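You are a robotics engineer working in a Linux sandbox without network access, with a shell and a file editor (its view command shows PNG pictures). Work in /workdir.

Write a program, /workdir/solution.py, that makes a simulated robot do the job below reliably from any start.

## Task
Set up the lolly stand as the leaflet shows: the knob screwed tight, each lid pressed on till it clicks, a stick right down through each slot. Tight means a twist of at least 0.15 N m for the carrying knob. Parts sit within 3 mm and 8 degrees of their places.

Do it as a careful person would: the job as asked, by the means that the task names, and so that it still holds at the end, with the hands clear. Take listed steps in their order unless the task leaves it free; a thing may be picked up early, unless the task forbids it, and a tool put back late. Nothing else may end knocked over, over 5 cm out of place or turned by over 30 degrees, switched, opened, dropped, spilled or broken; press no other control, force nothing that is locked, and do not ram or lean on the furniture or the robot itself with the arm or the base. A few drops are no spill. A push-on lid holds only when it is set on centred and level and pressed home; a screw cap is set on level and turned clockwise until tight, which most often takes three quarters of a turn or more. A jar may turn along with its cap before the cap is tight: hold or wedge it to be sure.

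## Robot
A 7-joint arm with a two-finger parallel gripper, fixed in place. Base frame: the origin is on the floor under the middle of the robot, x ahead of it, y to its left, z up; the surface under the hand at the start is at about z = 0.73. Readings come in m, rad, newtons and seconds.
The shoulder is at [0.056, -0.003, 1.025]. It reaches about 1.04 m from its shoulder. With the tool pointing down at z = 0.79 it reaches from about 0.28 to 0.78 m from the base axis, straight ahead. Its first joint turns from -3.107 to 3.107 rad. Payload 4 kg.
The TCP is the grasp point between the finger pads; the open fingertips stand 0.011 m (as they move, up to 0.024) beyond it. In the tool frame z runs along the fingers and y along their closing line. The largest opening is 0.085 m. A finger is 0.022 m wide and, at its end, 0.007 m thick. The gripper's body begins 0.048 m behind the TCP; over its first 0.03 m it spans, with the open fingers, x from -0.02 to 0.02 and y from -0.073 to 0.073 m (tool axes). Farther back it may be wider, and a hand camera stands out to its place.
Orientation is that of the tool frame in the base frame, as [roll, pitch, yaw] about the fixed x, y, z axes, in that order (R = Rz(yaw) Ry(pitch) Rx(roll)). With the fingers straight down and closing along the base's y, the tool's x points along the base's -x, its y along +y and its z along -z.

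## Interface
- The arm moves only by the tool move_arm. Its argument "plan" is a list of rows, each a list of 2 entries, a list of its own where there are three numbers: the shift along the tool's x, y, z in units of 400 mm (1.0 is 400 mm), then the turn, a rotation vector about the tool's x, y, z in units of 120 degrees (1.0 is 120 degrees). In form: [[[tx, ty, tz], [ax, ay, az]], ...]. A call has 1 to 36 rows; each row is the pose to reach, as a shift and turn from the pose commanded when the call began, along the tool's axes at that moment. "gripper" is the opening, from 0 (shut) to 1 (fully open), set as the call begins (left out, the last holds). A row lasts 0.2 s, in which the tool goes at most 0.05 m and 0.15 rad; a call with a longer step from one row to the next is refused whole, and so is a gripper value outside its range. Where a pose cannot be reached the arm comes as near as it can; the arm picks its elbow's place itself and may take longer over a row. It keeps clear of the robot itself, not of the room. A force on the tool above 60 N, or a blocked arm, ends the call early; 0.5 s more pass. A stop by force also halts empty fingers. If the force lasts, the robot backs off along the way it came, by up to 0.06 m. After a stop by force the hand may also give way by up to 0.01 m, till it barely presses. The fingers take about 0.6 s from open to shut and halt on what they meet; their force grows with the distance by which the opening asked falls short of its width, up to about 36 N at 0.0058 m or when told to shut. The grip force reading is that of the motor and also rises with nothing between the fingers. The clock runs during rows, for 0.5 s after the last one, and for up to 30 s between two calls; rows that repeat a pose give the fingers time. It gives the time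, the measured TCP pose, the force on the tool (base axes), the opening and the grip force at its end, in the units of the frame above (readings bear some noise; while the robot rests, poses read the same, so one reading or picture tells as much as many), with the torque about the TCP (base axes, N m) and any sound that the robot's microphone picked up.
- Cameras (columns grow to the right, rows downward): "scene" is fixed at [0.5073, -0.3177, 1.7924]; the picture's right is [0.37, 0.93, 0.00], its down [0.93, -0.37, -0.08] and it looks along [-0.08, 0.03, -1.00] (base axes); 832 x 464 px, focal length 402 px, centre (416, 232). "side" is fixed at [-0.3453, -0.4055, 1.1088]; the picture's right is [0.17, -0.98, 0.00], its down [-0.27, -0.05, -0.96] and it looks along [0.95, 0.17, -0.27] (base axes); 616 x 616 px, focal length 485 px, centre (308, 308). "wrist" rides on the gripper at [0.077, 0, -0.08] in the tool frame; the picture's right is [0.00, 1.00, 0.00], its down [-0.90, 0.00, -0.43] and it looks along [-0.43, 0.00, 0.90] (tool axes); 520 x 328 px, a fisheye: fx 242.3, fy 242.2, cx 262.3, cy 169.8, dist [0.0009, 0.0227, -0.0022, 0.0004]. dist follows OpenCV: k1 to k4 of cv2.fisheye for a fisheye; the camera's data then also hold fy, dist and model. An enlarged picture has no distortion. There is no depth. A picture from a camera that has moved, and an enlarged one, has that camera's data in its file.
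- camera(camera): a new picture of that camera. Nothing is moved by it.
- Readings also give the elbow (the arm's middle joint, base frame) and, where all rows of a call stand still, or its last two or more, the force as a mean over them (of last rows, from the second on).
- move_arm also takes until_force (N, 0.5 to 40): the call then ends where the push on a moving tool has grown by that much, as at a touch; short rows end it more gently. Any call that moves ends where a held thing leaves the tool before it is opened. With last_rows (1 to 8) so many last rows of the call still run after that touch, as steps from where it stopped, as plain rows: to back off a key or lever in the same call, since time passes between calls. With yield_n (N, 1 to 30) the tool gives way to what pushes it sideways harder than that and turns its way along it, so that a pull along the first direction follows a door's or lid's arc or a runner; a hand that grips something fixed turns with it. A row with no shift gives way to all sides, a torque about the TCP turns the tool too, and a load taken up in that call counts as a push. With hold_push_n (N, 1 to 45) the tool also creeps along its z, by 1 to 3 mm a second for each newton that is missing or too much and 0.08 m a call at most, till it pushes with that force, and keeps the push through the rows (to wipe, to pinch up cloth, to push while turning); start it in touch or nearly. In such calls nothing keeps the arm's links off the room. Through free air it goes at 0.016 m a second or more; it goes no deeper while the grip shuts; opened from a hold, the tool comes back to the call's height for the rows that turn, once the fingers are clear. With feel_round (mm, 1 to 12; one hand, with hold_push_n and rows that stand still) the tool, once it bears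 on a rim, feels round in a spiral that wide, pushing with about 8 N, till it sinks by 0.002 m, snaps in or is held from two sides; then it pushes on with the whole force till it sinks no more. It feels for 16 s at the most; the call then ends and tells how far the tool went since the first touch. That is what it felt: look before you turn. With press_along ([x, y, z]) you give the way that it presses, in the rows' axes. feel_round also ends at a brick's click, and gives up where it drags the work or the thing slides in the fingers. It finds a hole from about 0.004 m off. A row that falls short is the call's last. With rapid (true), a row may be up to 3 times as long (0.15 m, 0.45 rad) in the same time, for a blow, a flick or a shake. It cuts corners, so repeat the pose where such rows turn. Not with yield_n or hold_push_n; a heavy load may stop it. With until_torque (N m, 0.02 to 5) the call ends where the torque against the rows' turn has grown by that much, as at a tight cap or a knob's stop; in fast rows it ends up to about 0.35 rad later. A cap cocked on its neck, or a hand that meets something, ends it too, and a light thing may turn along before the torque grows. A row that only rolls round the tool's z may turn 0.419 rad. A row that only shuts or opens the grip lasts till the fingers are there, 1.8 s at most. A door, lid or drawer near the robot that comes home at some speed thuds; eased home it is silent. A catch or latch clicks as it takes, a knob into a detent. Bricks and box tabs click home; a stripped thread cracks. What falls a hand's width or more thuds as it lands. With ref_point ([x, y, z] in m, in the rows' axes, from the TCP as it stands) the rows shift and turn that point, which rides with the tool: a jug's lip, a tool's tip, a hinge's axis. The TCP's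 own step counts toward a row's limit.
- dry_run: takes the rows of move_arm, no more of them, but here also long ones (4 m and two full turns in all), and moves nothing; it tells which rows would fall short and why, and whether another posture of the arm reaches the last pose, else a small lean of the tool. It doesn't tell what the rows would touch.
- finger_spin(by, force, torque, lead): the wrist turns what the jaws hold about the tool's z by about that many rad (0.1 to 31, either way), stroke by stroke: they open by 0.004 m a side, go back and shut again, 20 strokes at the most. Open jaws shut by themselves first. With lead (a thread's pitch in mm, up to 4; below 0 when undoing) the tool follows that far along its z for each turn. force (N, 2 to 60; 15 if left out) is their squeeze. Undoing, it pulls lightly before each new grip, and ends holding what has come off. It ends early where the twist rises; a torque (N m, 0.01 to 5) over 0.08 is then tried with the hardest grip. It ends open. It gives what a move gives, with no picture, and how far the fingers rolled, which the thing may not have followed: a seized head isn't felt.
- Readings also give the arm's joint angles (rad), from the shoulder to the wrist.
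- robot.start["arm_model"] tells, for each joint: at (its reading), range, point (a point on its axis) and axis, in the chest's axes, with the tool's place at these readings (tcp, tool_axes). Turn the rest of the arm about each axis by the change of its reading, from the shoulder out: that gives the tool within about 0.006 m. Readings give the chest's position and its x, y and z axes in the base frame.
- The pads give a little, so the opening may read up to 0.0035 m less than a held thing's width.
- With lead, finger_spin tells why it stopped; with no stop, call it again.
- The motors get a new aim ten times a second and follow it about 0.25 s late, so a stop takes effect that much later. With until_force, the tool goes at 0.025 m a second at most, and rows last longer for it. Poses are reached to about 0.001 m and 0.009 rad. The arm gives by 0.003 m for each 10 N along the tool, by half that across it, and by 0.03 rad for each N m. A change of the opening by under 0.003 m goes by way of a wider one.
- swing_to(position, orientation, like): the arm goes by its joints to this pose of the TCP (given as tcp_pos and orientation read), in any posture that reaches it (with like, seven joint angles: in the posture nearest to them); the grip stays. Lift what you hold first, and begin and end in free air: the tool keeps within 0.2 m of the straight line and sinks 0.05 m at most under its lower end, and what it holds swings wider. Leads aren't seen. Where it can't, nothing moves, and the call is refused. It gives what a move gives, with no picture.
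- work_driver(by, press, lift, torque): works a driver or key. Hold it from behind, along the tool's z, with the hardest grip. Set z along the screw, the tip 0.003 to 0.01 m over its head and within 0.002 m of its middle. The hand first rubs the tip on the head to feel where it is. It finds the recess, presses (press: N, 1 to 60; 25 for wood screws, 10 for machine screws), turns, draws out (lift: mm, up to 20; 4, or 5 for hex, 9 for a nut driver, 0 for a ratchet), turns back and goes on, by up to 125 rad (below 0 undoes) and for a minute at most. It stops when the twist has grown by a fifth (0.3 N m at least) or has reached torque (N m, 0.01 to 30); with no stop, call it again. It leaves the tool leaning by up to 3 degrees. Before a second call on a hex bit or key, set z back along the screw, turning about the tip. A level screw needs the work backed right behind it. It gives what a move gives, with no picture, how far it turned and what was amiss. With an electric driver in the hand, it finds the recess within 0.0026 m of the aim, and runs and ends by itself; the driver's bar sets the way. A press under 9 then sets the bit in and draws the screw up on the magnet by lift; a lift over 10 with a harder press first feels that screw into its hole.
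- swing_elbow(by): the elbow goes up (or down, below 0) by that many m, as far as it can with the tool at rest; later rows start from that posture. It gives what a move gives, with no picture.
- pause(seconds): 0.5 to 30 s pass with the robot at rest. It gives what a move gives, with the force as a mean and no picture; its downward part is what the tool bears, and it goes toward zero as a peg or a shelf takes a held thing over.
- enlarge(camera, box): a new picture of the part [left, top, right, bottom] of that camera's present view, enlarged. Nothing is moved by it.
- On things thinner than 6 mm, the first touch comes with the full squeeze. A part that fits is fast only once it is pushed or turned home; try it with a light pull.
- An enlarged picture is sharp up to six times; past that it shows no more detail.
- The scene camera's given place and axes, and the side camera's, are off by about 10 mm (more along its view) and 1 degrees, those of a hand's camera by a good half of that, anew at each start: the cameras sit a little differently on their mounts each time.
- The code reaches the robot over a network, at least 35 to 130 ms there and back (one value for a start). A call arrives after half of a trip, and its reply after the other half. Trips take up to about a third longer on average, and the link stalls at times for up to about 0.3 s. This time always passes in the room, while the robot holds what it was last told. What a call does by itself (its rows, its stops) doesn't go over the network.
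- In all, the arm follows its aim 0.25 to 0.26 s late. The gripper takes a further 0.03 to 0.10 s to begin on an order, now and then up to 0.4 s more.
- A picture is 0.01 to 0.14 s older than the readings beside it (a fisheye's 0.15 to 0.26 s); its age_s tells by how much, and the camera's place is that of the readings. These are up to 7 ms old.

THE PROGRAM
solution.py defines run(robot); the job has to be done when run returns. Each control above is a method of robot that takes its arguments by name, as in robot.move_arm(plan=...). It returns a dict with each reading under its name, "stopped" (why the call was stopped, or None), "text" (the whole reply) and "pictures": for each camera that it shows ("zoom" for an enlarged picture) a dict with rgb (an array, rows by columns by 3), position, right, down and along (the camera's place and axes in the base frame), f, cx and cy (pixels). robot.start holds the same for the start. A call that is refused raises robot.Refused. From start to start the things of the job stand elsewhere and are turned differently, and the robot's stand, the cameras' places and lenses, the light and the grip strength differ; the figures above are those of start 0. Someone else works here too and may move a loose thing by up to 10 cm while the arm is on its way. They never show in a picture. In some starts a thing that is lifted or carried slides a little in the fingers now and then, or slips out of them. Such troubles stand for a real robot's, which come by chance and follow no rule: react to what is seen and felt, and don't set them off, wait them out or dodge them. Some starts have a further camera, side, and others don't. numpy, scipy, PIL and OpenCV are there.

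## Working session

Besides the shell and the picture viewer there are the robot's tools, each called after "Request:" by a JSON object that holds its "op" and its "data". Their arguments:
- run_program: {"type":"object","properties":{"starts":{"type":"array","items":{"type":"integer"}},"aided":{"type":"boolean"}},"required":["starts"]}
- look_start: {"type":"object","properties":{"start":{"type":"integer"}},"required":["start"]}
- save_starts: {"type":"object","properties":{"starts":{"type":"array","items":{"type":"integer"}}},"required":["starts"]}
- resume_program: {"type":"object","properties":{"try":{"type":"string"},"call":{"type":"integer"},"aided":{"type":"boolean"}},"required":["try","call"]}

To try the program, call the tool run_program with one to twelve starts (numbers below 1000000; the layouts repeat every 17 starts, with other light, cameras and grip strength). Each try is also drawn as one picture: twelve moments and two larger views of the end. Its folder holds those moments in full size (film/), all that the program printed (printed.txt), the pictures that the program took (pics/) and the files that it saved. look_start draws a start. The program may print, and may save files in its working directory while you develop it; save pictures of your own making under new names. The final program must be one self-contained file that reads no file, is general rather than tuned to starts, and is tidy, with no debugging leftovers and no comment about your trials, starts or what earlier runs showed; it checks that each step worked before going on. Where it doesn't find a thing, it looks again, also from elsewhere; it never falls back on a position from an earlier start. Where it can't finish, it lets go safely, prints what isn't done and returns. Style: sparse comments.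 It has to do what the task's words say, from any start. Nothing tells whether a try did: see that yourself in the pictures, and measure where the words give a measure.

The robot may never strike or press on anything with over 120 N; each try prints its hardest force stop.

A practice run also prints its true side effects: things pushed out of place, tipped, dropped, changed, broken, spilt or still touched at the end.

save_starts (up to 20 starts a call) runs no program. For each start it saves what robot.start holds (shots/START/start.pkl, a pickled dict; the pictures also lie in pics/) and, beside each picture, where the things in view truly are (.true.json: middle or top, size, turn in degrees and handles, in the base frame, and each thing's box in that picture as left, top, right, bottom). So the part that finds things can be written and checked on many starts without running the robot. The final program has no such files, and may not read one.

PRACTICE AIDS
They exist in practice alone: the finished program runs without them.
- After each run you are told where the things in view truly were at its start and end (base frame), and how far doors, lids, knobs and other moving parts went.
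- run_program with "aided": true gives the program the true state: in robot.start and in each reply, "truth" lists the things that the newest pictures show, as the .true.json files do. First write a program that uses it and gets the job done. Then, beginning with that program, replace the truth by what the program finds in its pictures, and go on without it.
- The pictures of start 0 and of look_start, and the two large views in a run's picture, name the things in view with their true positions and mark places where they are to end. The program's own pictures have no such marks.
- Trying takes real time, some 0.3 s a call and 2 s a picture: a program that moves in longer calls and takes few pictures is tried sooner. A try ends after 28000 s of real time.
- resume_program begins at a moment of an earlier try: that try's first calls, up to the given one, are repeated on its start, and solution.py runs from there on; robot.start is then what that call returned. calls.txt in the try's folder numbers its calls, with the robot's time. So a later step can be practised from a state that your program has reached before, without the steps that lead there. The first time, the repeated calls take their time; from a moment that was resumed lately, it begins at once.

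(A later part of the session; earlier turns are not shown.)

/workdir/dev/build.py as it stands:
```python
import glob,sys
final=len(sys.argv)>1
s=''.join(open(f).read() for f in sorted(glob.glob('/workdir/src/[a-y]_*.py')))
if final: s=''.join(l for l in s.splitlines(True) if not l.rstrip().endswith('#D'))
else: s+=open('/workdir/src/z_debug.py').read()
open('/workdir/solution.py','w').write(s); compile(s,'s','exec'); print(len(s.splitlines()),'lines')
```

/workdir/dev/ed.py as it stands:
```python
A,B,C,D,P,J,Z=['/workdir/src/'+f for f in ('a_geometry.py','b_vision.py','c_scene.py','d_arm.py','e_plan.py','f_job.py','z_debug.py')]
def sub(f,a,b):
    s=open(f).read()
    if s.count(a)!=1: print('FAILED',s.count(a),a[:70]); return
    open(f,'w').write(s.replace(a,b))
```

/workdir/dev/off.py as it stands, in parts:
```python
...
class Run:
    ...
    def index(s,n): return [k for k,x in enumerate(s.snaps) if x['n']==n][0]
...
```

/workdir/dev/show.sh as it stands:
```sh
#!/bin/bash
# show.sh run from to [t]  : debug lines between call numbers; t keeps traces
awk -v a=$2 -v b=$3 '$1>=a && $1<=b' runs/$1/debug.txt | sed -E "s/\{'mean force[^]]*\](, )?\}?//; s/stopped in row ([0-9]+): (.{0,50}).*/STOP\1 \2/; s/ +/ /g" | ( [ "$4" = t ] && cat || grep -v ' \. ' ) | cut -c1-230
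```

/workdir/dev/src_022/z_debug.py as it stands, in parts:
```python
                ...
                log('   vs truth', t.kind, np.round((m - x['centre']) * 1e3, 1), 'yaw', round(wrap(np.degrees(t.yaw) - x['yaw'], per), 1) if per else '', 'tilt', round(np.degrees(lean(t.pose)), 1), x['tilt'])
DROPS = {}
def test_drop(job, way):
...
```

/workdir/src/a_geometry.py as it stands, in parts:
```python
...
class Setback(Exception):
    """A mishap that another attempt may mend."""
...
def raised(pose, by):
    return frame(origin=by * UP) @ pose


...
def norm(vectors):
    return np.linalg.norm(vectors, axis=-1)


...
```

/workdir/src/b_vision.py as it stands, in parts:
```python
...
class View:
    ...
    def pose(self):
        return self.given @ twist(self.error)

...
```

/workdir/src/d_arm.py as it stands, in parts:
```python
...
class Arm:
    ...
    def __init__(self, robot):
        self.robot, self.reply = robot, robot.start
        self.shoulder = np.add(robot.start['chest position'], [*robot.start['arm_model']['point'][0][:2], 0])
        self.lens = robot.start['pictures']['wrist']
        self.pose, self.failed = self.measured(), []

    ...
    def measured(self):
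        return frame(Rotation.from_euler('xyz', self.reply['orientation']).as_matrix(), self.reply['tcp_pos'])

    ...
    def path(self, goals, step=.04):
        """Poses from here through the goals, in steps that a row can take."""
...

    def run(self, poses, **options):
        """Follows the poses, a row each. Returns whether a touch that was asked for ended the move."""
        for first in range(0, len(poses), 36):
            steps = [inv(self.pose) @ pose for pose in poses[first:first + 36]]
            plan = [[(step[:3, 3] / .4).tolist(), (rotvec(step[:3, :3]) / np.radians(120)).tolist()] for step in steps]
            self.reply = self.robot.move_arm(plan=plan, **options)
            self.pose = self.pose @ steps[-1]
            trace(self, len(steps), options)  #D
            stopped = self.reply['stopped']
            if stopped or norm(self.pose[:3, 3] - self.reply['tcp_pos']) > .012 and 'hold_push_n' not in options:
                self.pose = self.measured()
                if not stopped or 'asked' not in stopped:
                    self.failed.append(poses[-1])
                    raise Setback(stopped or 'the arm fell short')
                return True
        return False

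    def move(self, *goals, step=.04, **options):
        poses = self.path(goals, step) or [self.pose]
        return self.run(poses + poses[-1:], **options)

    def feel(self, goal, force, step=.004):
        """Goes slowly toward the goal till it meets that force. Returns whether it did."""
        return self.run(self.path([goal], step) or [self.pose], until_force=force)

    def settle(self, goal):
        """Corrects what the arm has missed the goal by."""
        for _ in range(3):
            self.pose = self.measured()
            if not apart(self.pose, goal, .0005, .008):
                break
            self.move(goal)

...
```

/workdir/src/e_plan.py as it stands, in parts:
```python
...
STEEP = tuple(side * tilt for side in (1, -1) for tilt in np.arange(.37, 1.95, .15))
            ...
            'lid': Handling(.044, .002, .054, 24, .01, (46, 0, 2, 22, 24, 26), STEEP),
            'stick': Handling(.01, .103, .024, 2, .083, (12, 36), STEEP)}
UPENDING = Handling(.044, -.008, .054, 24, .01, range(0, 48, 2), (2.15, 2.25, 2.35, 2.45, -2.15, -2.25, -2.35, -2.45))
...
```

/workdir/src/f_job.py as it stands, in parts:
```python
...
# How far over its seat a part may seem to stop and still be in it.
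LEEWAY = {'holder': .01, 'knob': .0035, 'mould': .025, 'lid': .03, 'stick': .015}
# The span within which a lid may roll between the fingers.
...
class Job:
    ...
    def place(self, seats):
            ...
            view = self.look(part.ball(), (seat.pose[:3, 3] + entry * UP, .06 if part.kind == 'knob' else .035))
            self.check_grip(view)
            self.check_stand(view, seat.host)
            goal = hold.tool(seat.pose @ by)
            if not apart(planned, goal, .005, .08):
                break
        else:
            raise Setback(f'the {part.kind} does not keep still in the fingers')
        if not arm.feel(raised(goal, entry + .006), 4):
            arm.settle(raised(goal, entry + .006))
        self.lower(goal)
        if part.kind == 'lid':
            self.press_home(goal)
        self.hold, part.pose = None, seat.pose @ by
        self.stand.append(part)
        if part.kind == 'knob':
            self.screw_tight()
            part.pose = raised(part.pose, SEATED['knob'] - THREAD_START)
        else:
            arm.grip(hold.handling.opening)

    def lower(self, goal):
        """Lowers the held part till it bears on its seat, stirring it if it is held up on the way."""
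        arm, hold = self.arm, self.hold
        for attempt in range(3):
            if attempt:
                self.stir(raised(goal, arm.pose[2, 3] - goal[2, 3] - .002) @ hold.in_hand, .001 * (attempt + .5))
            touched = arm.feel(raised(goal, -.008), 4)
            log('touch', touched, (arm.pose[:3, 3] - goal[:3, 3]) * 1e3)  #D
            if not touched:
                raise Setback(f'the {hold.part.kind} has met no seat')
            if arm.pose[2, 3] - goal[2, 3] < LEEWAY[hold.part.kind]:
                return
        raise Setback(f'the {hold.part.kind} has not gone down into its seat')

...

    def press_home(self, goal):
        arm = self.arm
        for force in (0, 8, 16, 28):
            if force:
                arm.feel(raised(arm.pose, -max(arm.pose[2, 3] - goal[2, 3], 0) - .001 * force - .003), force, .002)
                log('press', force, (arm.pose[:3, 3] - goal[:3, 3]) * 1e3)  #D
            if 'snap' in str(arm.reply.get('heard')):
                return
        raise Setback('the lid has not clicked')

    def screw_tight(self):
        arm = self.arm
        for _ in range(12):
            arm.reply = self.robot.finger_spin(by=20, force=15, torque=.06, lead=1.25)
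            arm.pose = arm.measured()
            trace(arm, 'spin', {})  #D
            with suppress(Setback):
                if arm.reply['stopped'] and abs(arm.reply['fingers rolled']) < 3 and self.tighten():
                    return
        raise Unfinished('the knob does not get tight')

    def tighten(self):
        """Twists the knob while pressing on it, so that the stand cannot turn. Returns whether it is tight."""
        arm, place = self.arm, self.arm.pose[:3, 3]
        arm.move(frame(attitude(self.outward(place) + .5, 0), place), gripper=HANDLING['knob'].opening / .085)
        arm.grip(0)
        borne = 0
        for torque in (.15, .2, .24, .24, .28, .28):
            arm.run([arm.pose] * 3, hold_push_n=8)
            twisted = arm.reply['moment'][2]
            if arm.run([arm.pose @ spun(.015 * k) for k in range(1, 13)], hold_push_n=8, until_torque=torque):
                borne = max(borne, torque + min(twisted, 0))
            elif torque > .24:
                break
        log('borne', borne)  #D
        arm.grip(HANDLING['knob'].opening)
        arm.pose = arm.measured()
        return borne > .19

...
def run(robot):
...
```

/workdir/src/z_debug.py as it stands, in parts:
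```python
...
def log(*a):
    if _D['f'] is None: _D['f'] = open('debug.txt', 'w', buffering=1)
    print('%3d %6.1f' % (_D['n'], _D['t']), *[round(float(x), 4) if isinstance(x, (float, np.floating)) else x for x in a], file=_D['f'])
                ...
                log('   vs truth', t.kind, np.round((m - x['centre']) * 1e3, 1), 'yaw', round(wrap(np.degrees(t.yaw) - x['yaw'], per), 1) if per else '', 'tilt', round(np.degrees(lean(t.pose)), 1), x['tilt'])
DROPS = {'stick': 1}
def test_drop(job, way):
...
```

```bash
cd /workdir && python - <<'E'
exec(open('dev/ed.py').read())
sub(D,"self.pose, self.failed = self.measured(), []","self.pose, self.failed, self.clicked = self.measured(), [], False")
sub(D,"def run(self, poses, **options):","def run(self, poses, slack=.012, **options):")
sub(D,'''            stopped = self.reply['stopped']
            if stopped or norm(self.pose[:3, 3] - self.reply['tcp_pos']) > .012 and 'hold_push_n' not in options:
''','''            self.clicked |= 'snap' in str(self.reply.get('heard'))
            stopped = self.reply['stopped']
            if stopped or norm(self.pose[:3, 3] - self.reply['tcp_pos']) > slack:
''')
sub(D,'''    def settle(self, goal):''','''    def press(self, goal, force):
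        """Pushes toward the goal with that force at most, and eases off again."""
        if not self.run(self.path([goal], .002), np.inf, until_force=force):
            self.move(self.measured())

    def settle(self, goal):''')
sub(J,"arm.run([arm.pose] * 3, hold_push_n=8)","arm.run([arm.pose] * 3, np.inf, hold_push_n=8)")
sub(J,"for k in range(1, 13)], hold_push_n=8,","for k in range(1, 13)], np.inf, hold_push_n=8,")
sub(J,"'lid': .03, 'stick': .015}","'lid': .0115, 'stick': .015}")
sub(J,'''        self.lower(goal)
        if part.kind == 'lid':
            self.press_home(goal)
''','''        if part.kind == 'lid':
            self.press_home(goal)
        else:
            self.lower(goal)
''')
sub(J,'''            if not touched:
                raise Setback(f'the {hold.part.kind} has met no seat')
            if arm.pose[2, 3] - goal[2, 3] < LEEWAY[hold.part.kind]:
''','''            if not touched:
                raise Setback(f'the {hold.part.kind} has met no seat')
            if arm.pose[2, 3] - goal[2, 3] < LEEWAY[hold.part.kind] or arm.clicked:
''')
s=open(J).read(); a=s.index('    def press_home('); b=s.index('    def screw_tight(')
s=s[:a]+'''    def press_home(self, goal):
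        """Lowers a lid and presses it ever harder. Once it has clicked it is on, whatever else has happened."""
        arm = self.arm
        with suppress(Setback):
            self.lower(goal)
            for force in (8, 16, 28):
                if not arm.clicked:
                    arm.press(raised(arm.pose, -max(arm.pose[2, 3] - goal[2, 3], 0) - .001 * force - .003), force)
                    log('press', force, (arm.pose[:3, 3] - goal[:3, 3]) * 1e3)  #D
        if not arm.clicked:
            raise Setback('the lid has not clicked')

'''+s[b:]
open(J,'w').write(s)
sub(J,'''        if not arm.feel(raised(goal, entry + .006), 4):
''','''        arm.clicked = False
        if not arm.feel(raised(goal, entry + .006), 4):
''')
E
grep -ho "'heard': '[^']*'" runs/02[1-4]*/debug.txt | sort | uniq -c
for r in 36 38 39 41 43 44 45; do echo "== $r"; awk '/TEST DROP/{c=1} c' runs/024_start$r/debug.txt | grep -E 'DROPPED|SETBACK|fallen stick|   stick \[|gripped|grip stick' | sed -E 's/ +/ /g' | cut -d' ' -f1,3- | cut -c1-120 | grep -vE 'cost inf' | head -13; done
```

```text
    142 'heard': 'snap'
     10 'heard': 'thud'
== 36
347 DROPPED [ 0.7346 -0.2123 0.7371] [([0.676, -0.198, 0.751], 69)]
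347 SETBACK the stick has slipped out
348 grip stick [ 0.7346 -0.2123 0.7371] tilt 0.12 heading -0.11 cost 1.0079
354 gripped 0.0
355 SETBACK the stick is not where it was
363 fallen stick 0.7573
363 stick [ 0.6578 -0.1976 0.7301] [0.44 0.44]
363 grip stick [ 0.711 -0.218 0.7301] tilt -0.82 heading -0.3649 cost 3.1175
370 gripped 0.0002
371 SETBACK the stick is not where it was
379 fallen stick 0.768
379 stick [ 0.6603 -0.1983 0.7301] [0.48 0.48]
379 grip stick [ 0.7137 -0.2182 0.7301] tilt -0.82 heading -0.357 cost 3.1126
== 38
331 DROPPED [ 0.7248 -0.2363 0.739 ] [([0.67, -0.145, 0.731], 90)]
331 SETBACK the stick has slipped out
332 grip stick [ 0.7248 -0.2363 0.739 ] tilt 0.12 heading -0.0015 cost 1.0179
338 gripped 0.0
339 SETBACK the stick is not where it was
347 fallen stick 0.8705
347 stick [ 0.6707 -0.1455 0.732 ] [0.95 0.95]
347 grip stick [ 0.6679 -0.2024 0.732 ] tilt -1.57 heading -1.6198 cost 3.7428
353 gripped 0.0
354 SETBACK the stick is not where it was
362 fallen stick 0.9201
362 stick [ 0.6651 -0.1452 0.732 ] [0.98 0.98]
362 grip stick [ 0.6634 -0.2022 0.732 ] tilt -1.57 heading -1.6015 cost 3.7327
== 39
326 DROPPED [ 0.7128 -0.2305 0.7387] [([0.665, -0.126, 0.731], 90)]
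326 SETBACK the stick has slipped out
327 grip stick [ 0.7128 -0.2305 0.7387] tilt 0.12 heading 0.0182 cost 0.892
333 gripped 0.0
334 SETBACK the stick is not where it was
342 fallen stick 0.9526
342 stick [ 0.6648 -0.1251 0.7317] [0.97 0.97]
342 grip stick [ 0.7144 -0.097 0.7317] tilt -0.82 heading 0.5143 cost 3.1346
349 gripped 0.0102
360 grip stick [ 0.714 -0.3262 0.7387] tilt 0.25 heading 0.0194 cost 1.1854
366 gripped 0.0019
374 grip stick [ 0.7111 -0.1984 0.7387] tilt 0.12 heading 0.0238 cost 0.8864
380 gripped 0.0018
== 41
296 DROPPED [ 0.7251 -0.0029 0.7386] [([0.714, 0.094, 0.758], 113)]
296 SETBACK the stick has slipped out
297 grip stick [ 0.7251 -0.0029 0.7386] tilt 0 heading -0.003 cost 0.7331
303 gripped 0.0
304 SETBACK the stick is not where it was
312 fallen stick 0.6372
312 stick [0.7123 0.1064 0.7316] [0.12 0.12]
312 fallen stick 0.1862
314 fallen stick 0.6397
314 stick [0.7119 0.1065 0.7316] [0.17 0.17]
314 fallen stick 0.2018
316 fallen stick 0.6301
316 stick [0.7104 0.1092 0.7316] [0.27 0.27]
== 43
337 DROPPED [ 0.6636 -0.011 0.7369] [([0.615, 0.072, 0.731], 90)]
337 SETBACK the stick has slipped out
338 grip stick [ 0.6636 -0.011 0.7369] tilt 0 heading 0.0612 cost 0.6873
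344 gripped 0.0001
345 SETBACK the stick is not where it was
353 fallen stick 0.9343
353 stick [0.6154 0.0716 0.7299] [0.96 0.96]
353 grip stick [0.6612 0.1054 0.7299] tilt -0.82 heading 0.6363 cost 3.1552
360 gripped 0.0099
362 SETBACK stopped in row 5: the held thing left the tool; the commanded pose is now the measured one
363 DROPPED [0.6617 0.1059 0.7299] [([0.497, 0.049, 0.731], 90)]
364 grip stick [0.6617 0.1059 0.7299] tilt -0.82 heading 0.6343 cost 3.1745
366 SETBACK the stick is not where it was
== 44
364 DROPPED [ 0.7091 -0.2533 0.7394] [([0.804, -0.254, 0.735], 90)]
364 SETBACK the stick has slipped out
365 grip stick [ 0.7127 -0.2215 0.7394] tilt 0.12 heading -0.1133 cost 0.9235
371 gripped 0.0021
381 grip stick [ 0.7089 -0.2545 0.7394] tilt 0.12 heading -0.1135 cost 0.5208
387 gripped 0.0
388 SETBACK the stick is not where it was
396 fallen stick 0.6874
396 stick [ 0.8069 -0.2517 0.7324] [0.32 0.32]
396 grip stick [ 0.8636 -0.2575 0.7324] tilt -1.42 heading -0.102 cost 2.7897
398 grip stick [ 0.8629 -0.2638 0.7324] tilt -1.42 heading -0.1 cost 2.7051
404 gripped 0.0018
405 SETBACK the fingers have not closed well on the stick
== 45
290 DROPPED [ 0.7314 -0.1845 0.7389] [([0.679, -0.09, 0.731], 90)]
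290 SETBACK the stick has slipped out
291 grip stick [ 0.7326 -0.1525 0.7389] tilt 0.12 heading -0.0369 cost 0.8759
297 gripped 0.0017
307 grip stick [ 0.7367 -0.0243 0.7388] tilt 0 heading -0.024 cost 0.8508
313 gripped 0.0019
321 grip stick [ 0.7358 -0.0566 0.7388] tilt 0 heading -0.0255 cost 0.8612
327 gripped 0.0021
334 grip stick [ 0.7338 -0.1207 0.7388] tilt 0.12 heading -0.0218 cost 0.8767
340 gripped 0.0021
350 grip stick [ 0.7321 -0.1846 0.7388] tilt 0.12 heading -0.0222 cost 0.5159
356 gripped 0.0001
357 SETBACK the stick is not where it was
```

```bash
cd /workdir && for r in 38 45; do echo "== $r"; awk '/TEST DROP/{c=1} c' runs/024_start$r/debug.txt | awk '$1>=347' | grep -E 'DROPPED|SETBACK|gripped|grip stick|vs truth stick' | sed -E 's/ +/ /g' | cut -d' ' -f1,3- | cut -c1-100 | grep -vE 'cost inf' | head -24; done; dev/show.sh 024_start38 349 353 t | sed -E 's/ j \[[^]]*\]//' | cut -c1-160
```

```text
== 38
347 grip stick [ 0.6679 -0.2024 0.732 ] tilt -1.57 heading -1.6198 cost 3.7428
349 vs truth stick [ 0.9 -0.5 1. ] yaw 0.3 tilt 90.0 90
352 vs truth stick [ 0.7 -0.7 1. ] yaw 0.3 tilt 90.0 90
353 gripped 0.0
354 SETBACK the stick is not where it was
362 grip stick [ 0.6634 -0.2022 0.732 ] tilt -1.57 heading -1.6015 cost 3.7327
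364 vs truth stick [ 0.1 -0.2 1. ] yaw 0.3 tilt 90.0 90
367 vs truth stick [ 0.1 -0.4 1. ] yaw 0.3 tilt 90.0 90
368 gripped 0.0
369 SETBACK the stick is not where it was
377 grip stick [ 0.6656 -0.2022 0.732 ] tilt -1.57 heading -1.6065 cost 3.7413
379 vs truth stick [ 0.8 -0.4 1. ] yaw 0.0 tilt 90.0 90
382 vs truth stick [ 0.7 -0.7 1. ] yaw -0.0 tilt 90.0 90
383 gripped 0.0
384 SETBACK the stick is not where it was
392 grip stick [ 0.657 -0.2016 0.732 ] tilt -1.57 heading -1.6635 cost 3.7491
395 vs truth stick [ 0.2 -0.1 1. ] yaw -0.3 tilt 90.0 90
398 vs truth stick [ 0.7 -0.1 1. ] yaw -0.2 tilt 90.0 90
399 gripped 0.0
400 SETBACK the stick is not where it was
408 grip stick [ 0.6588 -0.0871 0.732 ] tilt -0.97 heading 1.5015 cost 6.638
411 vs truth stick [-0.9 -0.4 1. ] yaw -0.0 tilt 90.0 90
414 vs truth stick [-1. -0.4 1. ] yaw -0.0 tilt 90.0 90
415 gripped 0.0097
== 45
350 grip stick [ 0.7321 -0.1846 0.7388] tilt 0.12 heading -0.0222 cost 0.5159
356 gripped 0.0001
357 SETBACK the stick is not where it was
365 grip stick [ 0.7027 -0.1412 0.7319] tilt -1.57 heading -1.141 cost 4.5593
367 vs truth stick [0.2 0.3 0.9] yaw -0.3 tilt 90.0 90
370 vs truth stick [-0.2 0.2 0.9] yaw -0.3 tilt 90.0 90
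371 gripped 0.0004
372 SETBACK the stick is not where it was
380 grip stick [ 0.7026 -0.1407 0.7319] tilt -1.57 heading -1.1402 cost 4.5594
382 vs truth stick [0. 0.7 0.9] yaw -0.3 tilt 90.0 90
385 vs truth stick [-0.1 0.5 0.9] yaw -0.3 tilt 90.0 90
386 gripped 0.0002
387 SETBACK the stick is not where it was
395 grip stick [ 0.7038 -0.1407 0.7319] tilt -1.57 heading -1.1448 cost 4.5595
397 vs truth stick [0.2 0.1 0.9] yaw 0.4 tilt 90.0 90
400 vs truth stick [ 0.2 -0.1 0.9] yaw 0.4 tilt 90.0 90
401 gripped 0.0
402 SETBACK the stick is not where it was
410 grip stick [ 0.7035 -0.1409 0.7319] tilt -1.57 heading -1.1465 cost 4.559
412 vs truth stick [-0.2 1. 0.9] yaw 0.4 tilt 90.0 90
415 vs truth stick [-0. 0.8 0.9] yaw 0.4 tilt 90.0 90
416 gripped 0.0
417 SETBACK the stick is not where it was
425 grip stick [ 0.7039 -0.1405 0.7319] tilt -1.57 heading -1.1426 cost 4.5593
349 803.1 located stick share 1.00 shift [ 0.2 -0. 0. ] turn [ 0. -0. 0.1]
349 803.1 vs truth stick [ 0.9 -0.5 1. ] yaw 0.3 tilt 90.0 90
350 805.2 . 5 {'until_force': 5} [ 0.6723 -0.1099 0.7539] d [-0.2 0.6 0.4] F [-0.2, 1.2, 1.0] M -0.02 w 0.0241 
351 806.0 . 1 {} [ 0.6722 -0.1101 0.7539] d [-0.3 0.4 0.4] F [0.1, 1.4, 0.9] M 0.02 w 0.0241 
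352 806.0 located stick share 1.00 shift [-0.2 -0.2 -0. ] turn [ 0. -0. -0.]
352 806.0 vs truth stick [ 0.7 -0.7 1. ] yaw 0.3 tilt 90.0 90
353 807.9 . 4 {'gripper': 0.0} [ 0.6728 -0.1102 0.7556] d [ 0.9 -0.2 1.5] F [-0.2, 0.0, 2.8] M -0.02 w 0.0 
353 807.9 gripped 0.0
```

```bash
cd /workdir && python - <<'E'
exec(open('dev/ed.py').read())
sub(Z,"DROPS = {'stick': 1}","DROPS = {}")
sub(P,"(12, 36), STEEP)}","(12, 36), [tilt for tilt in STEEP if abs(tilt) < 1.2])}")
E
python dev/build.py final && python dev/lint.py; python dev/build.py; cat > dev/ev.sh <<'E'
#!/bin/bash
for d in runs/$1*; do echo "${d#runs/}: $(grep -hE 'SETBACK|SLID|DROPPED|followed|borne|Traceback|askew after| press ' $d/debug.txt | sed -E 's/ +/ /g; s/^ //; s/stopped in row [0-9]+: the held thing left.*/slip/; s/ \[.*//' | cut -d' ' -f1,3- | cut -c1-60 | tr '\n' ';' | cut -c1-420)"; done
E
chmod +x dev/ev.sh
```

```text
1627 lines
undefined set()
1725 lines
```

Request:
{"op": "run_program", "data": {"starts": [73,74,75,76,77,78,79,80,81,82,83,85], "aided": true}}

```text
start 73: the program ran to its end; ended at 1050 s after 475 calls; force stops 0; side effects: none; picture: runs/025_start73/film.png
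truly, at the start (base frame, m): lolly stand base middle [0.635, 0.008, 0.777], turned -10.0 degrees; ring holder middle [0.727, 0.246, 0.741], turned -57.0 degrees; lolly mould middle [0.582, -0.136, 0.767], turned -55.0 degrees; lolly stick middle [0.713, -0.169, 0.795], turned 1.0 degrees; lolly mould middle [0.407, -0.216, 0.767], turned 11.0 degrees; lolly stick middle [0.713, -0.201, 0.795], turned 1.0 degrees; lolly mould middle [0.521, -0.226, 0.767], turned -104.0 degrees; lolly stick middle [0.714, -0.236, 0.795], turned 1.0 degrees; lolly mould middle [0.469, 0.026, 0.767], turned 171.0 degrees; lolly stick middle [0.715, -0.265, 0.795], turned 1.0 degrees; lolly mould middle [0.844, -0.306, 0.767], turned 105.0 degrees; lolly stick middle [0.715, -0.3, 0.795], turned 1.0 degrees; lolly mould middle [0.388, -0.075, 0.767], turned -165.0 degrees; lolly stick middle [0.716, -0.329, 0.795], turned 1.0 degrees; carrying knob middle [0.401, 0.033, 0.759], turned -171.0 degrees; mould lid middle [0.321, 0.234, 0.741], turned -159.0 degrees
truly, at the end (base frame, m): lolly stand base middle [0.634, 0.002, 0.777], turned -8.0 degrees; ring holder middle [0.634, 0.001, 0.798], turned -69.0 degrees; lolly mould middle [0.596, -0.048, 0.776], turned 21.0 degrees; lolly stick middle [0.656, -0.056, 0.799], turned -8.0 degrees; lolly mould middle [0.673, 0.049, 0.776], turned 92.0 degrees; lolly stick middle [0.673, 0.048, 0.799], turned -10.0 degrees; lolly mould middle [0.657, -0.056, 0.776], turned -140.0 degrees; lolly stick middle [0.694, -0.009, 0.799], turned -8.0 degrees; lolly mould middle [0.574, 0.011, 0.776], turned 176.0 degrees; lolly stick middle [0.572, -0.041, 0.737], turned 130.0 degrees; lolly mould middle [0.613, 0.059, 0.776], turned 111.0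 degrees; lolly stick middle [0.597, -0.049, 0.799], turned -8.0 degrees; lolly mould middle [0.695, -0.009, 0.776], turned -151.0 degrees; lolly stick middle [0.614, 0.058, 0.799], turned -9.0 degrees; carrying knob middle [0.634, 0.002, 0.838], turned -23.0 degrees; mould lid middle [0.657, -0.056, 0.814], turned 172.0 degrees
The lolly stand is set up.

start 74: the program ran to its end; ended at 873 s after 388 calls; force stops 0; side effects: none; picture: runs/025_start74/film.png
truly, at the start (base frame, m): lolly stand base middle [0.628, 0.327, 0.777], turned -3.0 degrees; ring holder middle [0.731, 0.553, 0.741], turned -60.0 degrees; lolly mould middle [0.364, 0.24, 0.767], turned 130.0 degrees; lolly stick middle [0.751, 0.18, 0.795], turned -9.0 degrees; lolly mould middle [0.628, -0.026, 0.767], turned 92.0 degrees; lolly stick middle [0.747, 0.148, 0.795], turned -9.0 degrees; lolly mould middle [0.55, 0.114, 0.767], turned -121.0 degrees; lolly stick middle [0.741, 0.114, 0.795], turned -9.0 degrees; lolly mould middle [0.442, 0.294, 0.767], turned 36.0 degrees; lolly stick middle [0.737, 0.085, 0.795], turned -9.0 degrees; lolly mould middle [0.805, -0.074, 0.767], turned 87.0 degrees; lolly stick middle [0.732, 0.051, 0.795], turned -9.0 degrees; lolly mould middle [0.648, 0.144, 0.767], turned -57.0 degrees; lolly stick middle [0.728, 0.022, 0.795], turned -9.0 degrees; carrying knob middle [0.372, 0.348, 0.759], turned -175.0 degrees; mould lid middle [0.344, 0.57, 0.741], turned -22.0 degrees
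truly, at the end (base frame, m): lolly stand base middle [0.627, 0.329, 0.777], turned -3.0 degrees; ring holder middle [0.627, 0.329, 0.798], turned -122.0 degrees; lolly mould middle [0.565, 0.333, 0.776], turned 83.0 degrees; lolly stick middle [0.565, 0.332, 0.799], turned 57.0 degrees; lolly mould middle [0.597, 0.385, 0.776], turned 172.0 degrees; lolly stick middle [0.594, 0.278, 0.799], turned 57.0 degrees; lolly mould middle [0.688, 0.327, 0.776], turned -109.0 degrees; lolly stick middle [0.654, 0.275, 0.799], turned 57.0 degrees; lolly mould middle [0.66, 0.383, 0.776], turned 56.0 degrees; lolly stick middle [0.598, 0.385, 0.799], turned 58.0 degrees; lolly mould middle [0.594, 0.278, 0.776], turned 120.0 degrees; lolly stick middle [0.66, 0.382, 0.799], turned 58.0 degrees; lolly mould middle [0.655, 0.275, 0.776], turned -92.0 degrees; lolly stick middle [0.688, 0.328, 0.799], turned 58.0 degrees; carrying knob middle [0.627, 0.329, 0.838], turned -161.0 degrees; mould lid middle [0.655, 0.275, 0.814], turned -124.0 degrees
The lolly stand is set up.

start 75: the program ran to its end; ended at 853 s after 376 calls; force stops 0; side effects: none; picture: runs/025_start75/film.png
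truly, at the start (base frame, m): lolly stand base middle [0.682, 0.216, 0.777], turned -96.0 degrees; ring holder middle [0.73, 0.448, 0.741], turned -59.0 degrees; lolly mould middle [0.556, 0.093, 0.767], turned 172.0 degrees; lolly stick middle [0.725, 0.061, 0.795], turned 0.0 degrees; lolly mould middle [0.651, 0.03, 0.767], turned 115.0 degrees; lolly stick middle [0.725, 0.029, 0.795], turned 0.0 degrees; lolly mould middle [0.453, 0.129, 0.767], turned 177.0 degrees; lolly stick middle [0.725, -0.005, 0.795], turned 0.0 degrees; lolly mould middle [0.421, 0.259, 0.767], turned 118.0 degrees; lolly stick middle [0.725, -0.035, 0.795], turned 0.0 degrees; lolly mould middle [0.548, -0.09, 0.767], turned -75.0 degrees; lolly stick middle [0.725, -0.069, 0.795], turned 0.0 degrees; lolly mould middle [0.632, -0.081, 0.767], turned -119.0 degrees; lolly stick middle [0.725, -0.099, 0.795], turned 0.0 degrees; carrying knob middle [0.497, 0.25, 0.759], turned -175.0 degrees; mould lid middle [0.378, 0.509, 0.741], turned -31.0 degrees
truly, at the end (base frame, m): lolly stand base middle [0.682, 0.216, 0.777], turned -97.0 degrees; ring holder middle [0.682, 0.216, 0.798], turned -98.0 degrees; lolly mould middle [0.739, 0.24, 0.776], turned -174.0 degrees; lolly stick middle [0.739, 0.24, 0.799], turned 22.0 degrees; lolly mould middle [0.625, 0.194, 0.776], turned 137.0 degrees; lolly stick middle [0.675, 0.156, 0.799], turned 22.0 degrees; lolly mould middle [0.633, 0.255, 0.776], turned 125.0 degrees; lolly stick middle [0.625, 0.193, 0.799], turned 22.0 degrees; lolly mould middle [0.69, 0.277, 0.776], turned 123.0 degrees; lolly stick middle [0.633, 0.255, 0.799], turned 23.0 degrees; lolly mould middle [0.732, 0.179, 0.776], turned -74.0 degrees; lolly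 stick middle [0.733, 0.179, 0.799], turned 24.0 degrees; lolly mould middle [0.674, 0.156, 0.776], turned -164.0 degrees; lolly stick middle [0.691, 0.277, 0.799], turned 22.0 degrees; carrying knob middle [0.682, 0.216, 0.838], turned 164.0 degrees; mould lid middle [0.69, 0.277, 0.814], turned 22.0 degrees
The lolly stand is set up.

start 76: the program ran to its end; ended at 891 s after 399 calls; force stops 0; side effects: none; picture: runs/025_start76/film.png
truly, at the start (base frame, m): lolly stand base middle [0.558, 0.154, 0.777], turned 161.0 degrees; ring holder middle [0.732, 0.396, 0.741], turned -57.0 degrees; lolly mould middle [0.347, 0.093, 0.767], turned 65.0 degrees; lolly stick middle [0.698, -0.014, 0.795], turned 7.0 degrees; lolly mould middle [0.407, 0.236, 0.767], turned -1.0 degrees; lolly stick middle [0.701, -0.046, 0.795], turned 7.0 degrees; lolly mould middle [0.614, -0.09, 0.767], turned -2.0 degrees; lolly stick middle [0.706, -0.08, 0.795], turned 7.0 degrees; lolly mould middle [0.699, 0.157, 0.767], turned 20.0 degrees; lolly stick middle [0.709, -0.109, 0.795], turned 7.0 degrees; lolly mould middle [0.435, -0.068, 0.767], turned 34.0 degrees; lolly stick middle [0.713, -0.143, 0.795], turned 7.0 degrees; lolly mould middle [0.523, -0.107, 0.767], turned -80.0 degrees; lolly stick middle [0.717, -0.173, 0.795], turned 7.0 degrees; carrying knob middle [0.349, 0.269, 0.759], turned 78.0 degrees; mould lid middle [0.336, 0.357, 0.741], turned 87.0 degrees
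truly, at the end (base frame, m): lolly stand base middle [0.558, 0.154, 0.777], turned 161.0 degrees; ring holder middle [0.558, 0.153, 0.798], turned -79.0 degrees; lolly mould middle [0.512, 0.111, 0.776], turned 69.0 degrees; lolly stick middle [0.617, 0.132, 0.799], turned 43.0 degrees; lolly mould middle [0.618, 0.132, 0.776], turned -58.0 degrees; lolly stick middle [0.512, 0.111, 0.799], turned 38.0 degrees; lolly mould middle [0.5, 0.174, 0.776], turned -5.0 degrees; lolly stick middle [0.571, 0.091, 0.799], turned 40.0 degrees; lolly mould middle [0.605, 0.193, 0.776], turned 24.0 degrees; lolly stick middle [0.545, 0.213, 0.799], turned 40.0 degrees; lolly mould middle [0.571, 0.091, 0.776], turned 8.0 degrees; lolly stick middle [0.605, 0.192, 0.799], turned 41.0 degrees; lolly mould middle [0.545, 0.213, 0.776], turned 41.0 degrees; lolly stick middle [0.501, 0.174, 0.799], turned 41.0 degrees; carrying knob middle [0.558, 0.154, 0.838], turned 82.0 degrees; mould lid middle [0.545, 0.213, 0.814], turned 43.0 degrees
The lolly stand is set up.

start 77: the program ran to its end; ended at 933 s after 421 calls; force stops 0; side effects: none; picture: runs/025_start77/film.png
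truly, at the start (base frame, m): lolly stand base middle [0.613, 0.173, 0.777], turned -85.0 degrees; ring holder middle [0.729, 0.394, 0.741], turned -59.0 degrees; lolly mould middle [0.569, 0.012, 0.767], turned 44.0 degrees; lolly stick middle [0.661, 0.054, 0.795], turned 3.0 degrees; lolly mould middle [0.419, -0.066, 0.767], turned -133.0 degrees; lolly stick middle [0.663, 0.022, 0.795], turned 3.0 degrees; lolly mould middle [0.821, -0.168, 0.767], turned -59.0 degrees; lolly stick middle [0.665, -0.012, 0.795], turned 3.0 degrees; lolly mould middle [0.741, 0.154, 0.767], turned -78.0 degrees; lolly stick middle [0.666, -0.042, 0.795], turned 3.0 degrees; lolly mould middle [0.436, 0.097, 0.767], turned 115.0 degrees; lolly stick middle [0.668, -0.076, 0.795], turned 3.0 degrees; lolly mould middle [0.611, -0.181, 0.767], turned 12.0 degrees; lolly stick middle [0.67, -0.106, 0.795], turned 3.0 degrees; carrying knob middle [0.512, 0.326, 0.759], turned -93.0 degrees; mould lid middle [0.279, 0.409, 0.741], turned 83.0 degrees
truly, at the end (base frame, m): lolly stand base middle [0.609, 0.173, 0.777], turned -86.0 degrees; ring holder middle [0.609, 0.173, 0.798], turned -85.0 degrees; lolly mould middle [0.614, 0.11, 0.776], turned 141.0 degrees; lolly stick middle [0.603, 0.234, 0.799], turned 34.0 degrees; lolly mould middle [0.557, 0.136, 0.776], turned -85.0 degrees; lolly stick middle [0.557, 0.135, 0.799], turned 34.0 degrees; lolly mould middle [0.552, 0.199, 0.776], turned -53.0 degrees; lolly stick middle [0.552, 0.199, 0.799], turned 34.0 degrees; lolly mould middle [0.664, 0.146, 0.776], turned -85.0 degrees; lolly stick middle [0.658, 0.207, 0.799], turned 35.0 degrees; lolly mould middle [0.603, 0.234, 0.776], turned -165.0 degrees; lolly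 stick middle [0.614, 0.11, 0.799], turned 36.0 degrees; lolly mould middle [0.659, 0.207, 0.776], turned 65.0 degrees; lolly stick middle [0.663, 0.146, 0.799], turned 34.0 degrees; carrying knob middle [0.609, 0.173, 0.838], turned -126.0 degrees; mould lid middle [0.664, 0.146, 0.814], turned 34.0 degrees
The lolly stand is set up.

start 78: the program ran to its end; ended at 915 s after 392 calls; force stops 0; side effects: none; picture: runs/025_start78/film.png
truly, at the start (base frame, m): lolly stand base middle [0.667, 0.025, 0.777], turned -164.0 degrees; ring holder middle [0.725, 0.25, 0.741], turned -60.0 degrees; lolly mould middle [0.594, -0.204, 0.767], turned 119.0 degrees; lolly stick middle [0.717, -0.191, 0.795], turned -6.0 degrees; lolly mould middle [0.397, -0.265, 0.767], turned -4.0 degrees; lolly stick middle [0.713, -0.222, 0.795], turned -6.0 degrees; lolly mould middle [0.576, -0.286, 0.767], turned 49.0 degrees; lolly stick middle [0.71, -0.256, 0.795], turned -6.0 degrees; lolly mould middle [0.413, 0.01, 0.767], turned 48.0 degrees; lolly stick middle [0.706, -0.286, 0.795], turned -6.0 degrees; lolly mould middle [0.424, -0.132, 0.767], turned 66.0 degrees; lolly stick middle [0.703, -0.32, 0.795], turned -6.0 degrees; lolly mould middle [0.501, -0.123, 0.767], turned -101.0 degrees; lolly stick middle [0.699, -0.35, 0.795], turned -6.0 degrees; carrying knob middle [0.503, 0.102, 0.759], turned 111.0 degrees; mould lid middle [0.372, 0.236, 0.741], turned 109.0 degrees
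truly, at the end (base frame, m): lolly stand base middle [0.667, 0.024, 0.777], turned -164.0 degrees; ring holder middle [0.666, 0.024, 0.798], turned -44.0 degrees; lolly mould middle [0.621, 0.067, 0.776], turned 98.0 degrees; lolly stick middle [0.68, 0.083, 0.799], turned 17.0 degrees; lolly mould middle [0.651, -0.037, 0.776], turned 106.0 degrees; lolly stick middle [0.709, -0.02, 0.799], turned 17.0 degrees; lolly mould middle [0.71, -0.02, 0.776], turned 74.0 degrees; lolly stick middle [0.651, -0.038, 0.799], turned 15.0 degrees; lolly mould middle [0.605, 0.007, 0.776], turned 46.0 degrees; lolly stick middle [0.605, 0.006, 0.799], turned 15.0 degrees; lolly mould middle [0.681, 0.083, 0.776], turned 121.0 degrees; lolly stick middle [0.724, 0.04, 0.799], turned 15.0 degrees; lolly mould middle [0.725, 0.04, 0.776], turned -72.0 degrees; lolly stick middle [0.621, 0.066, 0.799], turned 18.0 degrees; carrying knob middle [0.667, 0.024, 0.838], turned 83.0 degrees; mould lid middle [0.651, -0.037, 0.814], turned -167.0 degrees
The lolly stand is set up.

start 79: the program ran to its end; ended at 929 s after 410 calls; force stops 0; side effects: none; picture: runs/025_start79/film.png
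truly, at the start (base frame, m): lolly stand base middle [0.607, 0.034, 0.777], turned 1.0 degrees; ring holder middle [0.741, 0.303, 0.741], turned -62.0 degrees; lolly mould middle [0.736, 0.113, 0.767], turned 96.0 degrees; lolly stick middle [0.737, -0.023, 0.795], turned -1.0 degrees; lolly mould middle [0.609, -0.265, 0.767], turned 136.0 degrees; lolly stick middle [0.736, -0.055, 0.795], turned -1.0 degrees; lolly mould middle [0.468, 0.035, 0.767], turned -68.0 degrees; lolly stick middle [0.735, -0.089, 0.795], turned -1.0 degrees; lolly mould middle [0.425, 0.152, 0.767], turned -127.0 degrees; lolly stick middle [0.734, -0.119, 0.795], turned -1.0 degrees; lolly mould middle [0.612, -0.104, 0.767], turned 170.0 degrees; lolly stick middle [0.733, -0.153, 0.795], turned -1.0 degrees; lolly mould middle [0.478, -0.052, 0.767], turned -69.0 degrees; lolly stick middle [0.733, -0.183, 0.795], turned -1.0 degrees; carrying knob middle [0.402, 0.067, 0.759], turned 149.0 degrees; mould lid middle [0.5, 0.375, 0.741], turned -90.0 degrees
truly, at the end (base frame, m): lolly stand base middle [0.608, 0.034, 0.777], turned 0.0 degrees; ring holder middle [0.608, 0.033, 0.798], turned -60.0 degrees; lolly mould middle [0.547, 0.033, 0.776], turned 94.0 degrees; lolly stick middle [0.547, 0.032, 0.799], turned -1.0 degrees; lolly mould middle [0.639, -0.021, 0.776], turned 107.0 degrees; lolly stick middle [0.579, 0.087, 0.799], turned 1.0 degrees; lolly mould middle [0.67, 0.033, 0.776], turned -74.0 degrees; lolly stick middle [0.639, 0.087, 0.799], turned 0.0 degrees; lolly mould middle [0.639, 0.087, 0.776], turned -90.0 degrees; lolly stick middle [0.64, -0.021, 0.799], turned 1.0 degrees; lolly mould middle [0.578, 0.087, 0.776], turned 121.0 degrees; lolly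 stick middle [0.67, 0.033, 0.799], turned 0.0 degrees; lolly mould middle [0.577, -0.02, 0.776], turned -1.0 degrees; lolly stick middle [0.577, -0.02, 0.799], turned -1.0 degrees; carrying knob middle [0.608, 0.034, 0.838], turned 121.0 degrees; mould lid middle [0.547, 0.033, 0.814], turned -2.0 degrees
The lolly stand is set up.

start 80: the program ran to its end; ended at 868 s after 386 calls; force stops 0; side effects: none; picture: runs/025_start80/film.png
truly, at the start (base frame, m): lolly stand base middle [0.589, -0.411, 0.777], turned -139.0 degrees; ring holder middle [0.827, -0.345, 0.741], turned -109.0 degrees; lolly mould middle [0.417, -0.752, 0.767], turned 49.0 degrees; lolly stick middle [0.425, -0.532, 0.795], turned -33.0 degrees; lolly mould middle [0.456, -0.312, 0.767], turned 112.0 degrees; lolly stick middle [0.408, -0.559, 0.795], turned -33.0 degrees; lolly mould middle [0.254, -0.426, 0.767], turned 0.0 degrees; lolly stick middle [0.389, -0.587, 0.795], turned -33.0 degrees; lolly mould middle [0.572, -0.605, 0.767], turned -65.0 degrees; lolly stick middle [0.373, -0.612, 0.795], turned -33.0 degrees; lolly mould middle [0.392, -0.462, 0.767], turned -61.0 degrees; lolly stick middle [0.354, -0.641, 0.795], turned -33.0 degrees; lolly mould middle [0.221, -0.55, 0.767], turned 81.0 degrees; lolly stick middle [0.337, -0.666, 0.795], turned -33.0 degrees; carrying knob middle [0.493, -0.23, 0.759], turned -124.0 degrees; mould lid middle [0.623, -0.104, 0.741], turned -95.0 degrees
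truly, at the end (base frame, m): lolly stand base middle [0.588, -0.41, 0.777], turned -140.0 degrees; ring holder middle [0.588, -0.41, 0.798], turned -140.0 degrees; lolly mould middle [0.54, -0.451, 0.776], turned 119.0 degrees; lolly stick middle [0.644, -0.432, 0.799], turned -20.0 degrees; lolly mould middle [0.645, -0.432, 0.776], turned 130.0 degrees; lolly stick middle [0.529, -0.391, 0.799], turned -20.0 degrees; lolly mould middle [0.598, -0.472, 0.776], turned 18.0 degrees; lolly stick middle [0.633, -0.37, 0.799], turned -20.0 degrees; lolly mould middle [0.529, -0.39, 0.776], turned -54.0 degrees; lolly stick middle [0.597, -0.472, 0.799], turned -20.0 degrees; lolly mould middle [0.577, -0.35, 0.776], turned -96.0 degrees; lolly stick middle [0.539, -0.451, 0.799], turned -19.0 degrees; lolly mould middle [0.634, -0.37, 0.776], turned 166.0 degrees; lolly stick middle [0.577, -0.351, 0.799], turned -20.0 degrees; carrying knob middle [0.588, -0.41, 0.838], turned -113.0 degrees; mould lid middle [0.577, -0.35, 0.814], turned 160.0 degrees
The lolly stand is set up.

start 81: the program ran to its end; ended at 867 s after 386 calls; force stops 0; side effects: none; picture: runs/025_start81/film.png
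truly, at the start (base frame, m): lolly stand base middle [0.589, 0.289, 0.777], turned -9.0 degrees; ring holder middle [0.725, 0.55, 0.741], turned -60.0 degrees; lolly mould middle [0.618, 0.033, 0.767], turned -98.0 degrees; lolly stick middle [0.725, 0.161, 0.795], turned 0.0 degrees; lolly mould middle [0.542, 0.058, 0.767], turned -35.0 degrees; lolly stick middle [0.725, 0.129, 0.795], turned 0.0 degrees; lolly mould middle [0.496, 0.156, 0.767], turned -99.0 degrees; lolly stick middle [0.725, 0.095, 0.795], turned 0.0 degrees; lolly mould middle [0.822, 0.027, 0.767], turned 175.0 degrees; lolly stick middle [0.725, 0.065, 0.795], turned 0.0 degrees; lolly mould middle [0.431, 0.304, 0.767], turned 90.0 degrees; lolly stick middle [0.725, 0.031, 0.795], turned 0.0 degrees; lolly mould middle [0.662, -0.057, 0.767], turned 174.0 degrees; lolly stick middle [0.725, 0.001, 0.795], turned 0.0 degrees; carrying knob middle [0.451, 0.364, 0.759], turned -130.0 degrees; mould lid middle [0.407, 0.623, 0.741], turned -88.0 degrees
truly, at the end (base frame, m): lolly stand base middle [0.588, 0.289, 0.777], turned -9.0 degrees; ring holder middle [0.588, 0.288, 0.798], turned -130.0 degrees; lolly mould middle [0.566, 0.345, 0.776], turned -40.0 degrees; lolly stick middle [0.527, 0.297, 0.799], turned 51.0 degrees; lolly mould middle [0.527, 0.298, 0.776], turned -52.0 degrees; lolly stick middle [0.549, 0.24, 0.799], turned 49.0 degrees; lolly mould middle [0.627, 0.335, 0.776], turned -76.0 degrees; lolly stick middle [0.627, 0.335, 0.799], turned 50.0 degrees; lolly mould middle [0.548, 0.239, 0.776], turned -159.0 degrees; lolly stick middle [0.65, 0.277, 0.799], turned 51.0 degrees; lolly mould middle [0.609, 0.23, 0.776], turned -17.0 degrees; lolly stick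 middle [0.609, 0.229, 0.799], turned 50.0 degrees; lolly mould middle [0.65, 0.277, 0.776], turned 158.0 degrees; lolly stick middle [0.565, 0.345, 0.799], turned 51.0 degrees; carrying knob middle [0.588, 0.289, 0.838], turned -161.0 degrees; mould lid middle [0.566, 0.345, 0.814], turned 50.0 degrees
The lolly stand is set up.

start 82: the program ran to its end; ended at 901 s after 397 calls; force stops 0; side effects: none; picture: runs/025_start82/film.png
truly, at the start (base frame, m): lolly stand base middle [0.656, 0.107, 0.777], turned 49.0 degrees; ring holder middle [0.725, 0.35, 0.741], turned -60.0 degrees; lolly mould middle [0.514, -0.136, 0.767], turned -109.0 degrees; lolly stick middle [0.748, -0.038, 0.795], turned 1.0 degrees; lolly mould middle [0.491, 0.033, 0.767], turned -121.0 degrees; lolly stick middle [0.748, -0.07, 0.795], turned 1.0 degrees; lolly mould middle [0.355, -0.096, 0.767], turned -37.0 degrees; lolly stick middle [0.749, -0.105, 0.795], turned 1.0 degrees; lolly mould middle [0.639, -0.246, 0.767], turned 53.0 degrees; lolly stick middle [0.749, -0.134, 0.795], turned 1.0 degrees; lolly mould middle [0.383, 0.042, 0.767], turned -163.0 degrees; lolly stick middle [0.75, -0.169, 0.795], turned 1.0 degrees; lolly mould middle [0.665, -0.063, 0.767], turned 143.0 degrees; lolly stick middle [0.75, -0.198, 0.795], turned 1.0 degrees; carrying knob middle [0.454, 0.113, 0.759], turned 9.0 degrees; mould lid middle [0.299, 0.336, 0.741], turned 38.0 degrees
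truly, at the end (base frame, m): lolly stand base middle [0.656, 0.108, 0.777], turned 48.0 degrees; ring holder middle [0.656, 0.109, 0.798], turned -72.0 degrees; lolly mould middle [0.717, 0.095, 0.776], turned -103.0 degrees; lolly stick middle [0.596, 0.12, 0.799], turned -11.0 degrees; lolly mould middle [0.637, 0.168, 0.776], turned 160.0 degrees; lolly stick middle [0.676, 0.049, 0.799], turned -13.0 degrees; lolly mould middle [0.596, 0.121, 0.776], turned -33.0 degrees; lolly stick middle [0.699, 0.156, 0.799], turned -12.0 degrees; lolly mould middle [0.615, 0.061, 0.776], turned 86.0 degrees; lolly stick middle [0.637, 0.168, 0.799], turned -10.0 degrees; lolly mould middle [0.699, 0.155, 0.776], turned -161.0 degrees; lolly stick middle [0.716, 0.096, 0.799], turned -11.0 degrees; lolly mould middle [0.676, 0.049, 0.776], turned 123.0 degrees; lolly stick middle [0.616, 0.061, 0.799], turned -12.0 degrees; carrying knob middle [0.656, 0.108, 0.838], turned 22.0 degrees; mould lid middle [0.717, 0.095, 0.814], turned -11.0 degrees
The lolly stand is set up.

start 83: the program ran to its end; ended at 878 s after 387 calls; force stops 0; side effects: none; picture: runs/025_start83/film.png
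truly, at the start (base frame, m): lolly stand base middle [0.615, 0.115, 0.777], turned -90.0 degrees; ring holder middle [0.725, 0.35, 0.741], turned -60.0 degrees; lolly mould middle [0.613, -0.006, 0.767], turned 91.0 degrees; lolly stick middle [0.74, -0.016, 0.795], turned -9.0 degrees; lolly mould middle [0.591, -0.208, 0.767], turned 23.0 degrees; lolly stick middle [0.736, -0.047, 0.795], turned -9.0 degrees; lolly mould middle [0.379, 0.016, 0.767], turned 102.0 degrees; lolly stick middle [0.731, -0.081, 0.795], turned -9.0 degrees; lolly mould middle [0.464, 0.107, 0.767], turned 131.0 degrees; lolly stick middle [0.726, -0.111, 0.795], turned -9.0 degrees; lolly mould middle [0.582, -0.098, 0.767], turned 22.0 degrees; lolly stick middle [0.721, -0.145, 0.795], turned -9.0 degrees; lolly mould middle [0.397, -0.131, 0.767], turned 152.0 degrees; lolly stick middle [0.717, -0.174, 0.795], turned -9.0 degrees; carrying knob middle [0.479, 0.198, 0.759], turned -82.0 degrees; mould lid middle [0.498, 0.4, 0.741], turned -77.0 degrees
truly, at the end (base frame, m): lolly stand base middle [0.615, 0.116, 0.777], turned -91.0 degrees; ring holder middle [0.615, 0.116, 0.798], turned -91.0 degrees; lolly mould middle [0.668, 0.084, 0.776], turned 28.0 degrees; lolly stick middle [0.668, 0.084, 0.799], turned 30.0 degrees; lolly mould middle [0.562, 0.086, 0.776], turned 23.0 degrees; lolly stick middle [0.615, 0.055, 0.799], turned 31.0 degrees; lolly mould middle [0.669, 0.147, 0.776], turned 132.0 degrees; lolly stick middle [0.563, 0.086, 0.799], turned 29.0 degrees; lolly mould middle [0.617, 0.177, 0.776], turned -154.0 degrees; lolly stick middle [0.668, 0.147, 0.799], turned 30.0 degrees; lolly mould middle [0.615, 0.055, 0.776], turned 121.0 degrees;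 lolly stick middle [0.562, 0.147, 0.799], turned 29.0 degrees; lolly mould middle [0.562, 0.148, 0.776], turned 144.0 degrees; lolly stick middle [0.617, 0.177, 0.799], turned 29.0 degrees; carrying knob middle [0.615, 0.116, 0.838], turned -105.0 degrees; mould lid middle [0.617, 0.177, 0.814], turned 30.0 degrees
The lolly stand is set up.

start 85: the program ran to its end; ended at 865 s after 386 calls; force stops 0; side effects: none; picture: runs/025_start85/film.png
truly, at the start (base frame, m): lolly stand base middle [0.598, -0.36, 0.777], turned -137.0 degrees; ring holder middle [0.831, -0.265, 0.741], turned -105.0 degrees; lolly mould middle [0.415, -0.345, 0.767], turned -107.0 degrees; lolly stick middle [0.521, -0.53, 0.795], turned -35.0 degrees; lolly mould middle [0.223, -0.395, 0.767], turned 147.0 degrees; lolly stick middle [0.502, -0.556, 0.795], turned -35.0 degrees; lolly mould middle [0.273, -0.314, 0.767], turned -64.0 degrees; lolly stick middle [0.483, -0.585, 0.795], turned -35.0 degrees; lolly mould middle [0.459, -0.444, 0.767], turned 38.0 degrees; lolly stick middle [0.466, -0.609, 0.795], turned -35.0 degrees; lolly mould middle [0.307, -0.416, 0.767], turned 17.0 degrees; lolly stick middle [0.446, -0.637, 0.795], turned -35.0 degrees; lolly mould middle [0.339, -0.562, 0.767], turned -49.0 degrees; lolly stick middle [0.429, -0.662, 0.795], turned -35.0 degrees; carrying knob middle [0.524, -0.162, 0.759], turned -2.0 degrees; mould lid middle [0.655, -0.13, 0.741], turned 100.0 degrees
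truly, at the end (base frame, m): lolly stand base middle [0.599, -0.36, 0.777], turned -138.0 degrees; ring holder middle [0.599, -0.36, 0.798], turned -138.0 degrees; lolly mould middle [0.659, -0.379, 0.776], turned -79.0 degrees; lolly stick middle [0.613, -0.42, 0.799], turned -18.0 degrees; lolly mould middle [0.646, -0.319, 0.776], turned -148.0 degrees; lolly stick middle [0.553, -0.403, 0.799], turned -17.0 degrees; lolly mould middle [0.553, -0.402, 0.776], turned -106.0 degrees; lolly stick middle [0.658, -0.379, 0.799], turned -18.0 degrees; lolly mould middle [0.587, -0.299, 0.776], turned -2.0 degrees; lolly stick middle [0.541, -0.342, 0.799], turned -18.0 degrees; lolly mould middle [0.613, -0.42, 0.776], turned 28.0 degrees; lolly stick middle [0.588, -0.299, 0.799], turned -17.0 degrees; lolly mould middle [0.541, -0.341, 0.776], turned -20.0 degrees; lolly stick middle [0.646, -0.319, 0.799], turned -18.0 degrees; carrying knob middle [0.599, -0.36, 0.838], turned -26.0 degrees; mould lid middle [0.587, -0.299, 0.814], turned -17.0 degrees
The lolly stand is set up.
```

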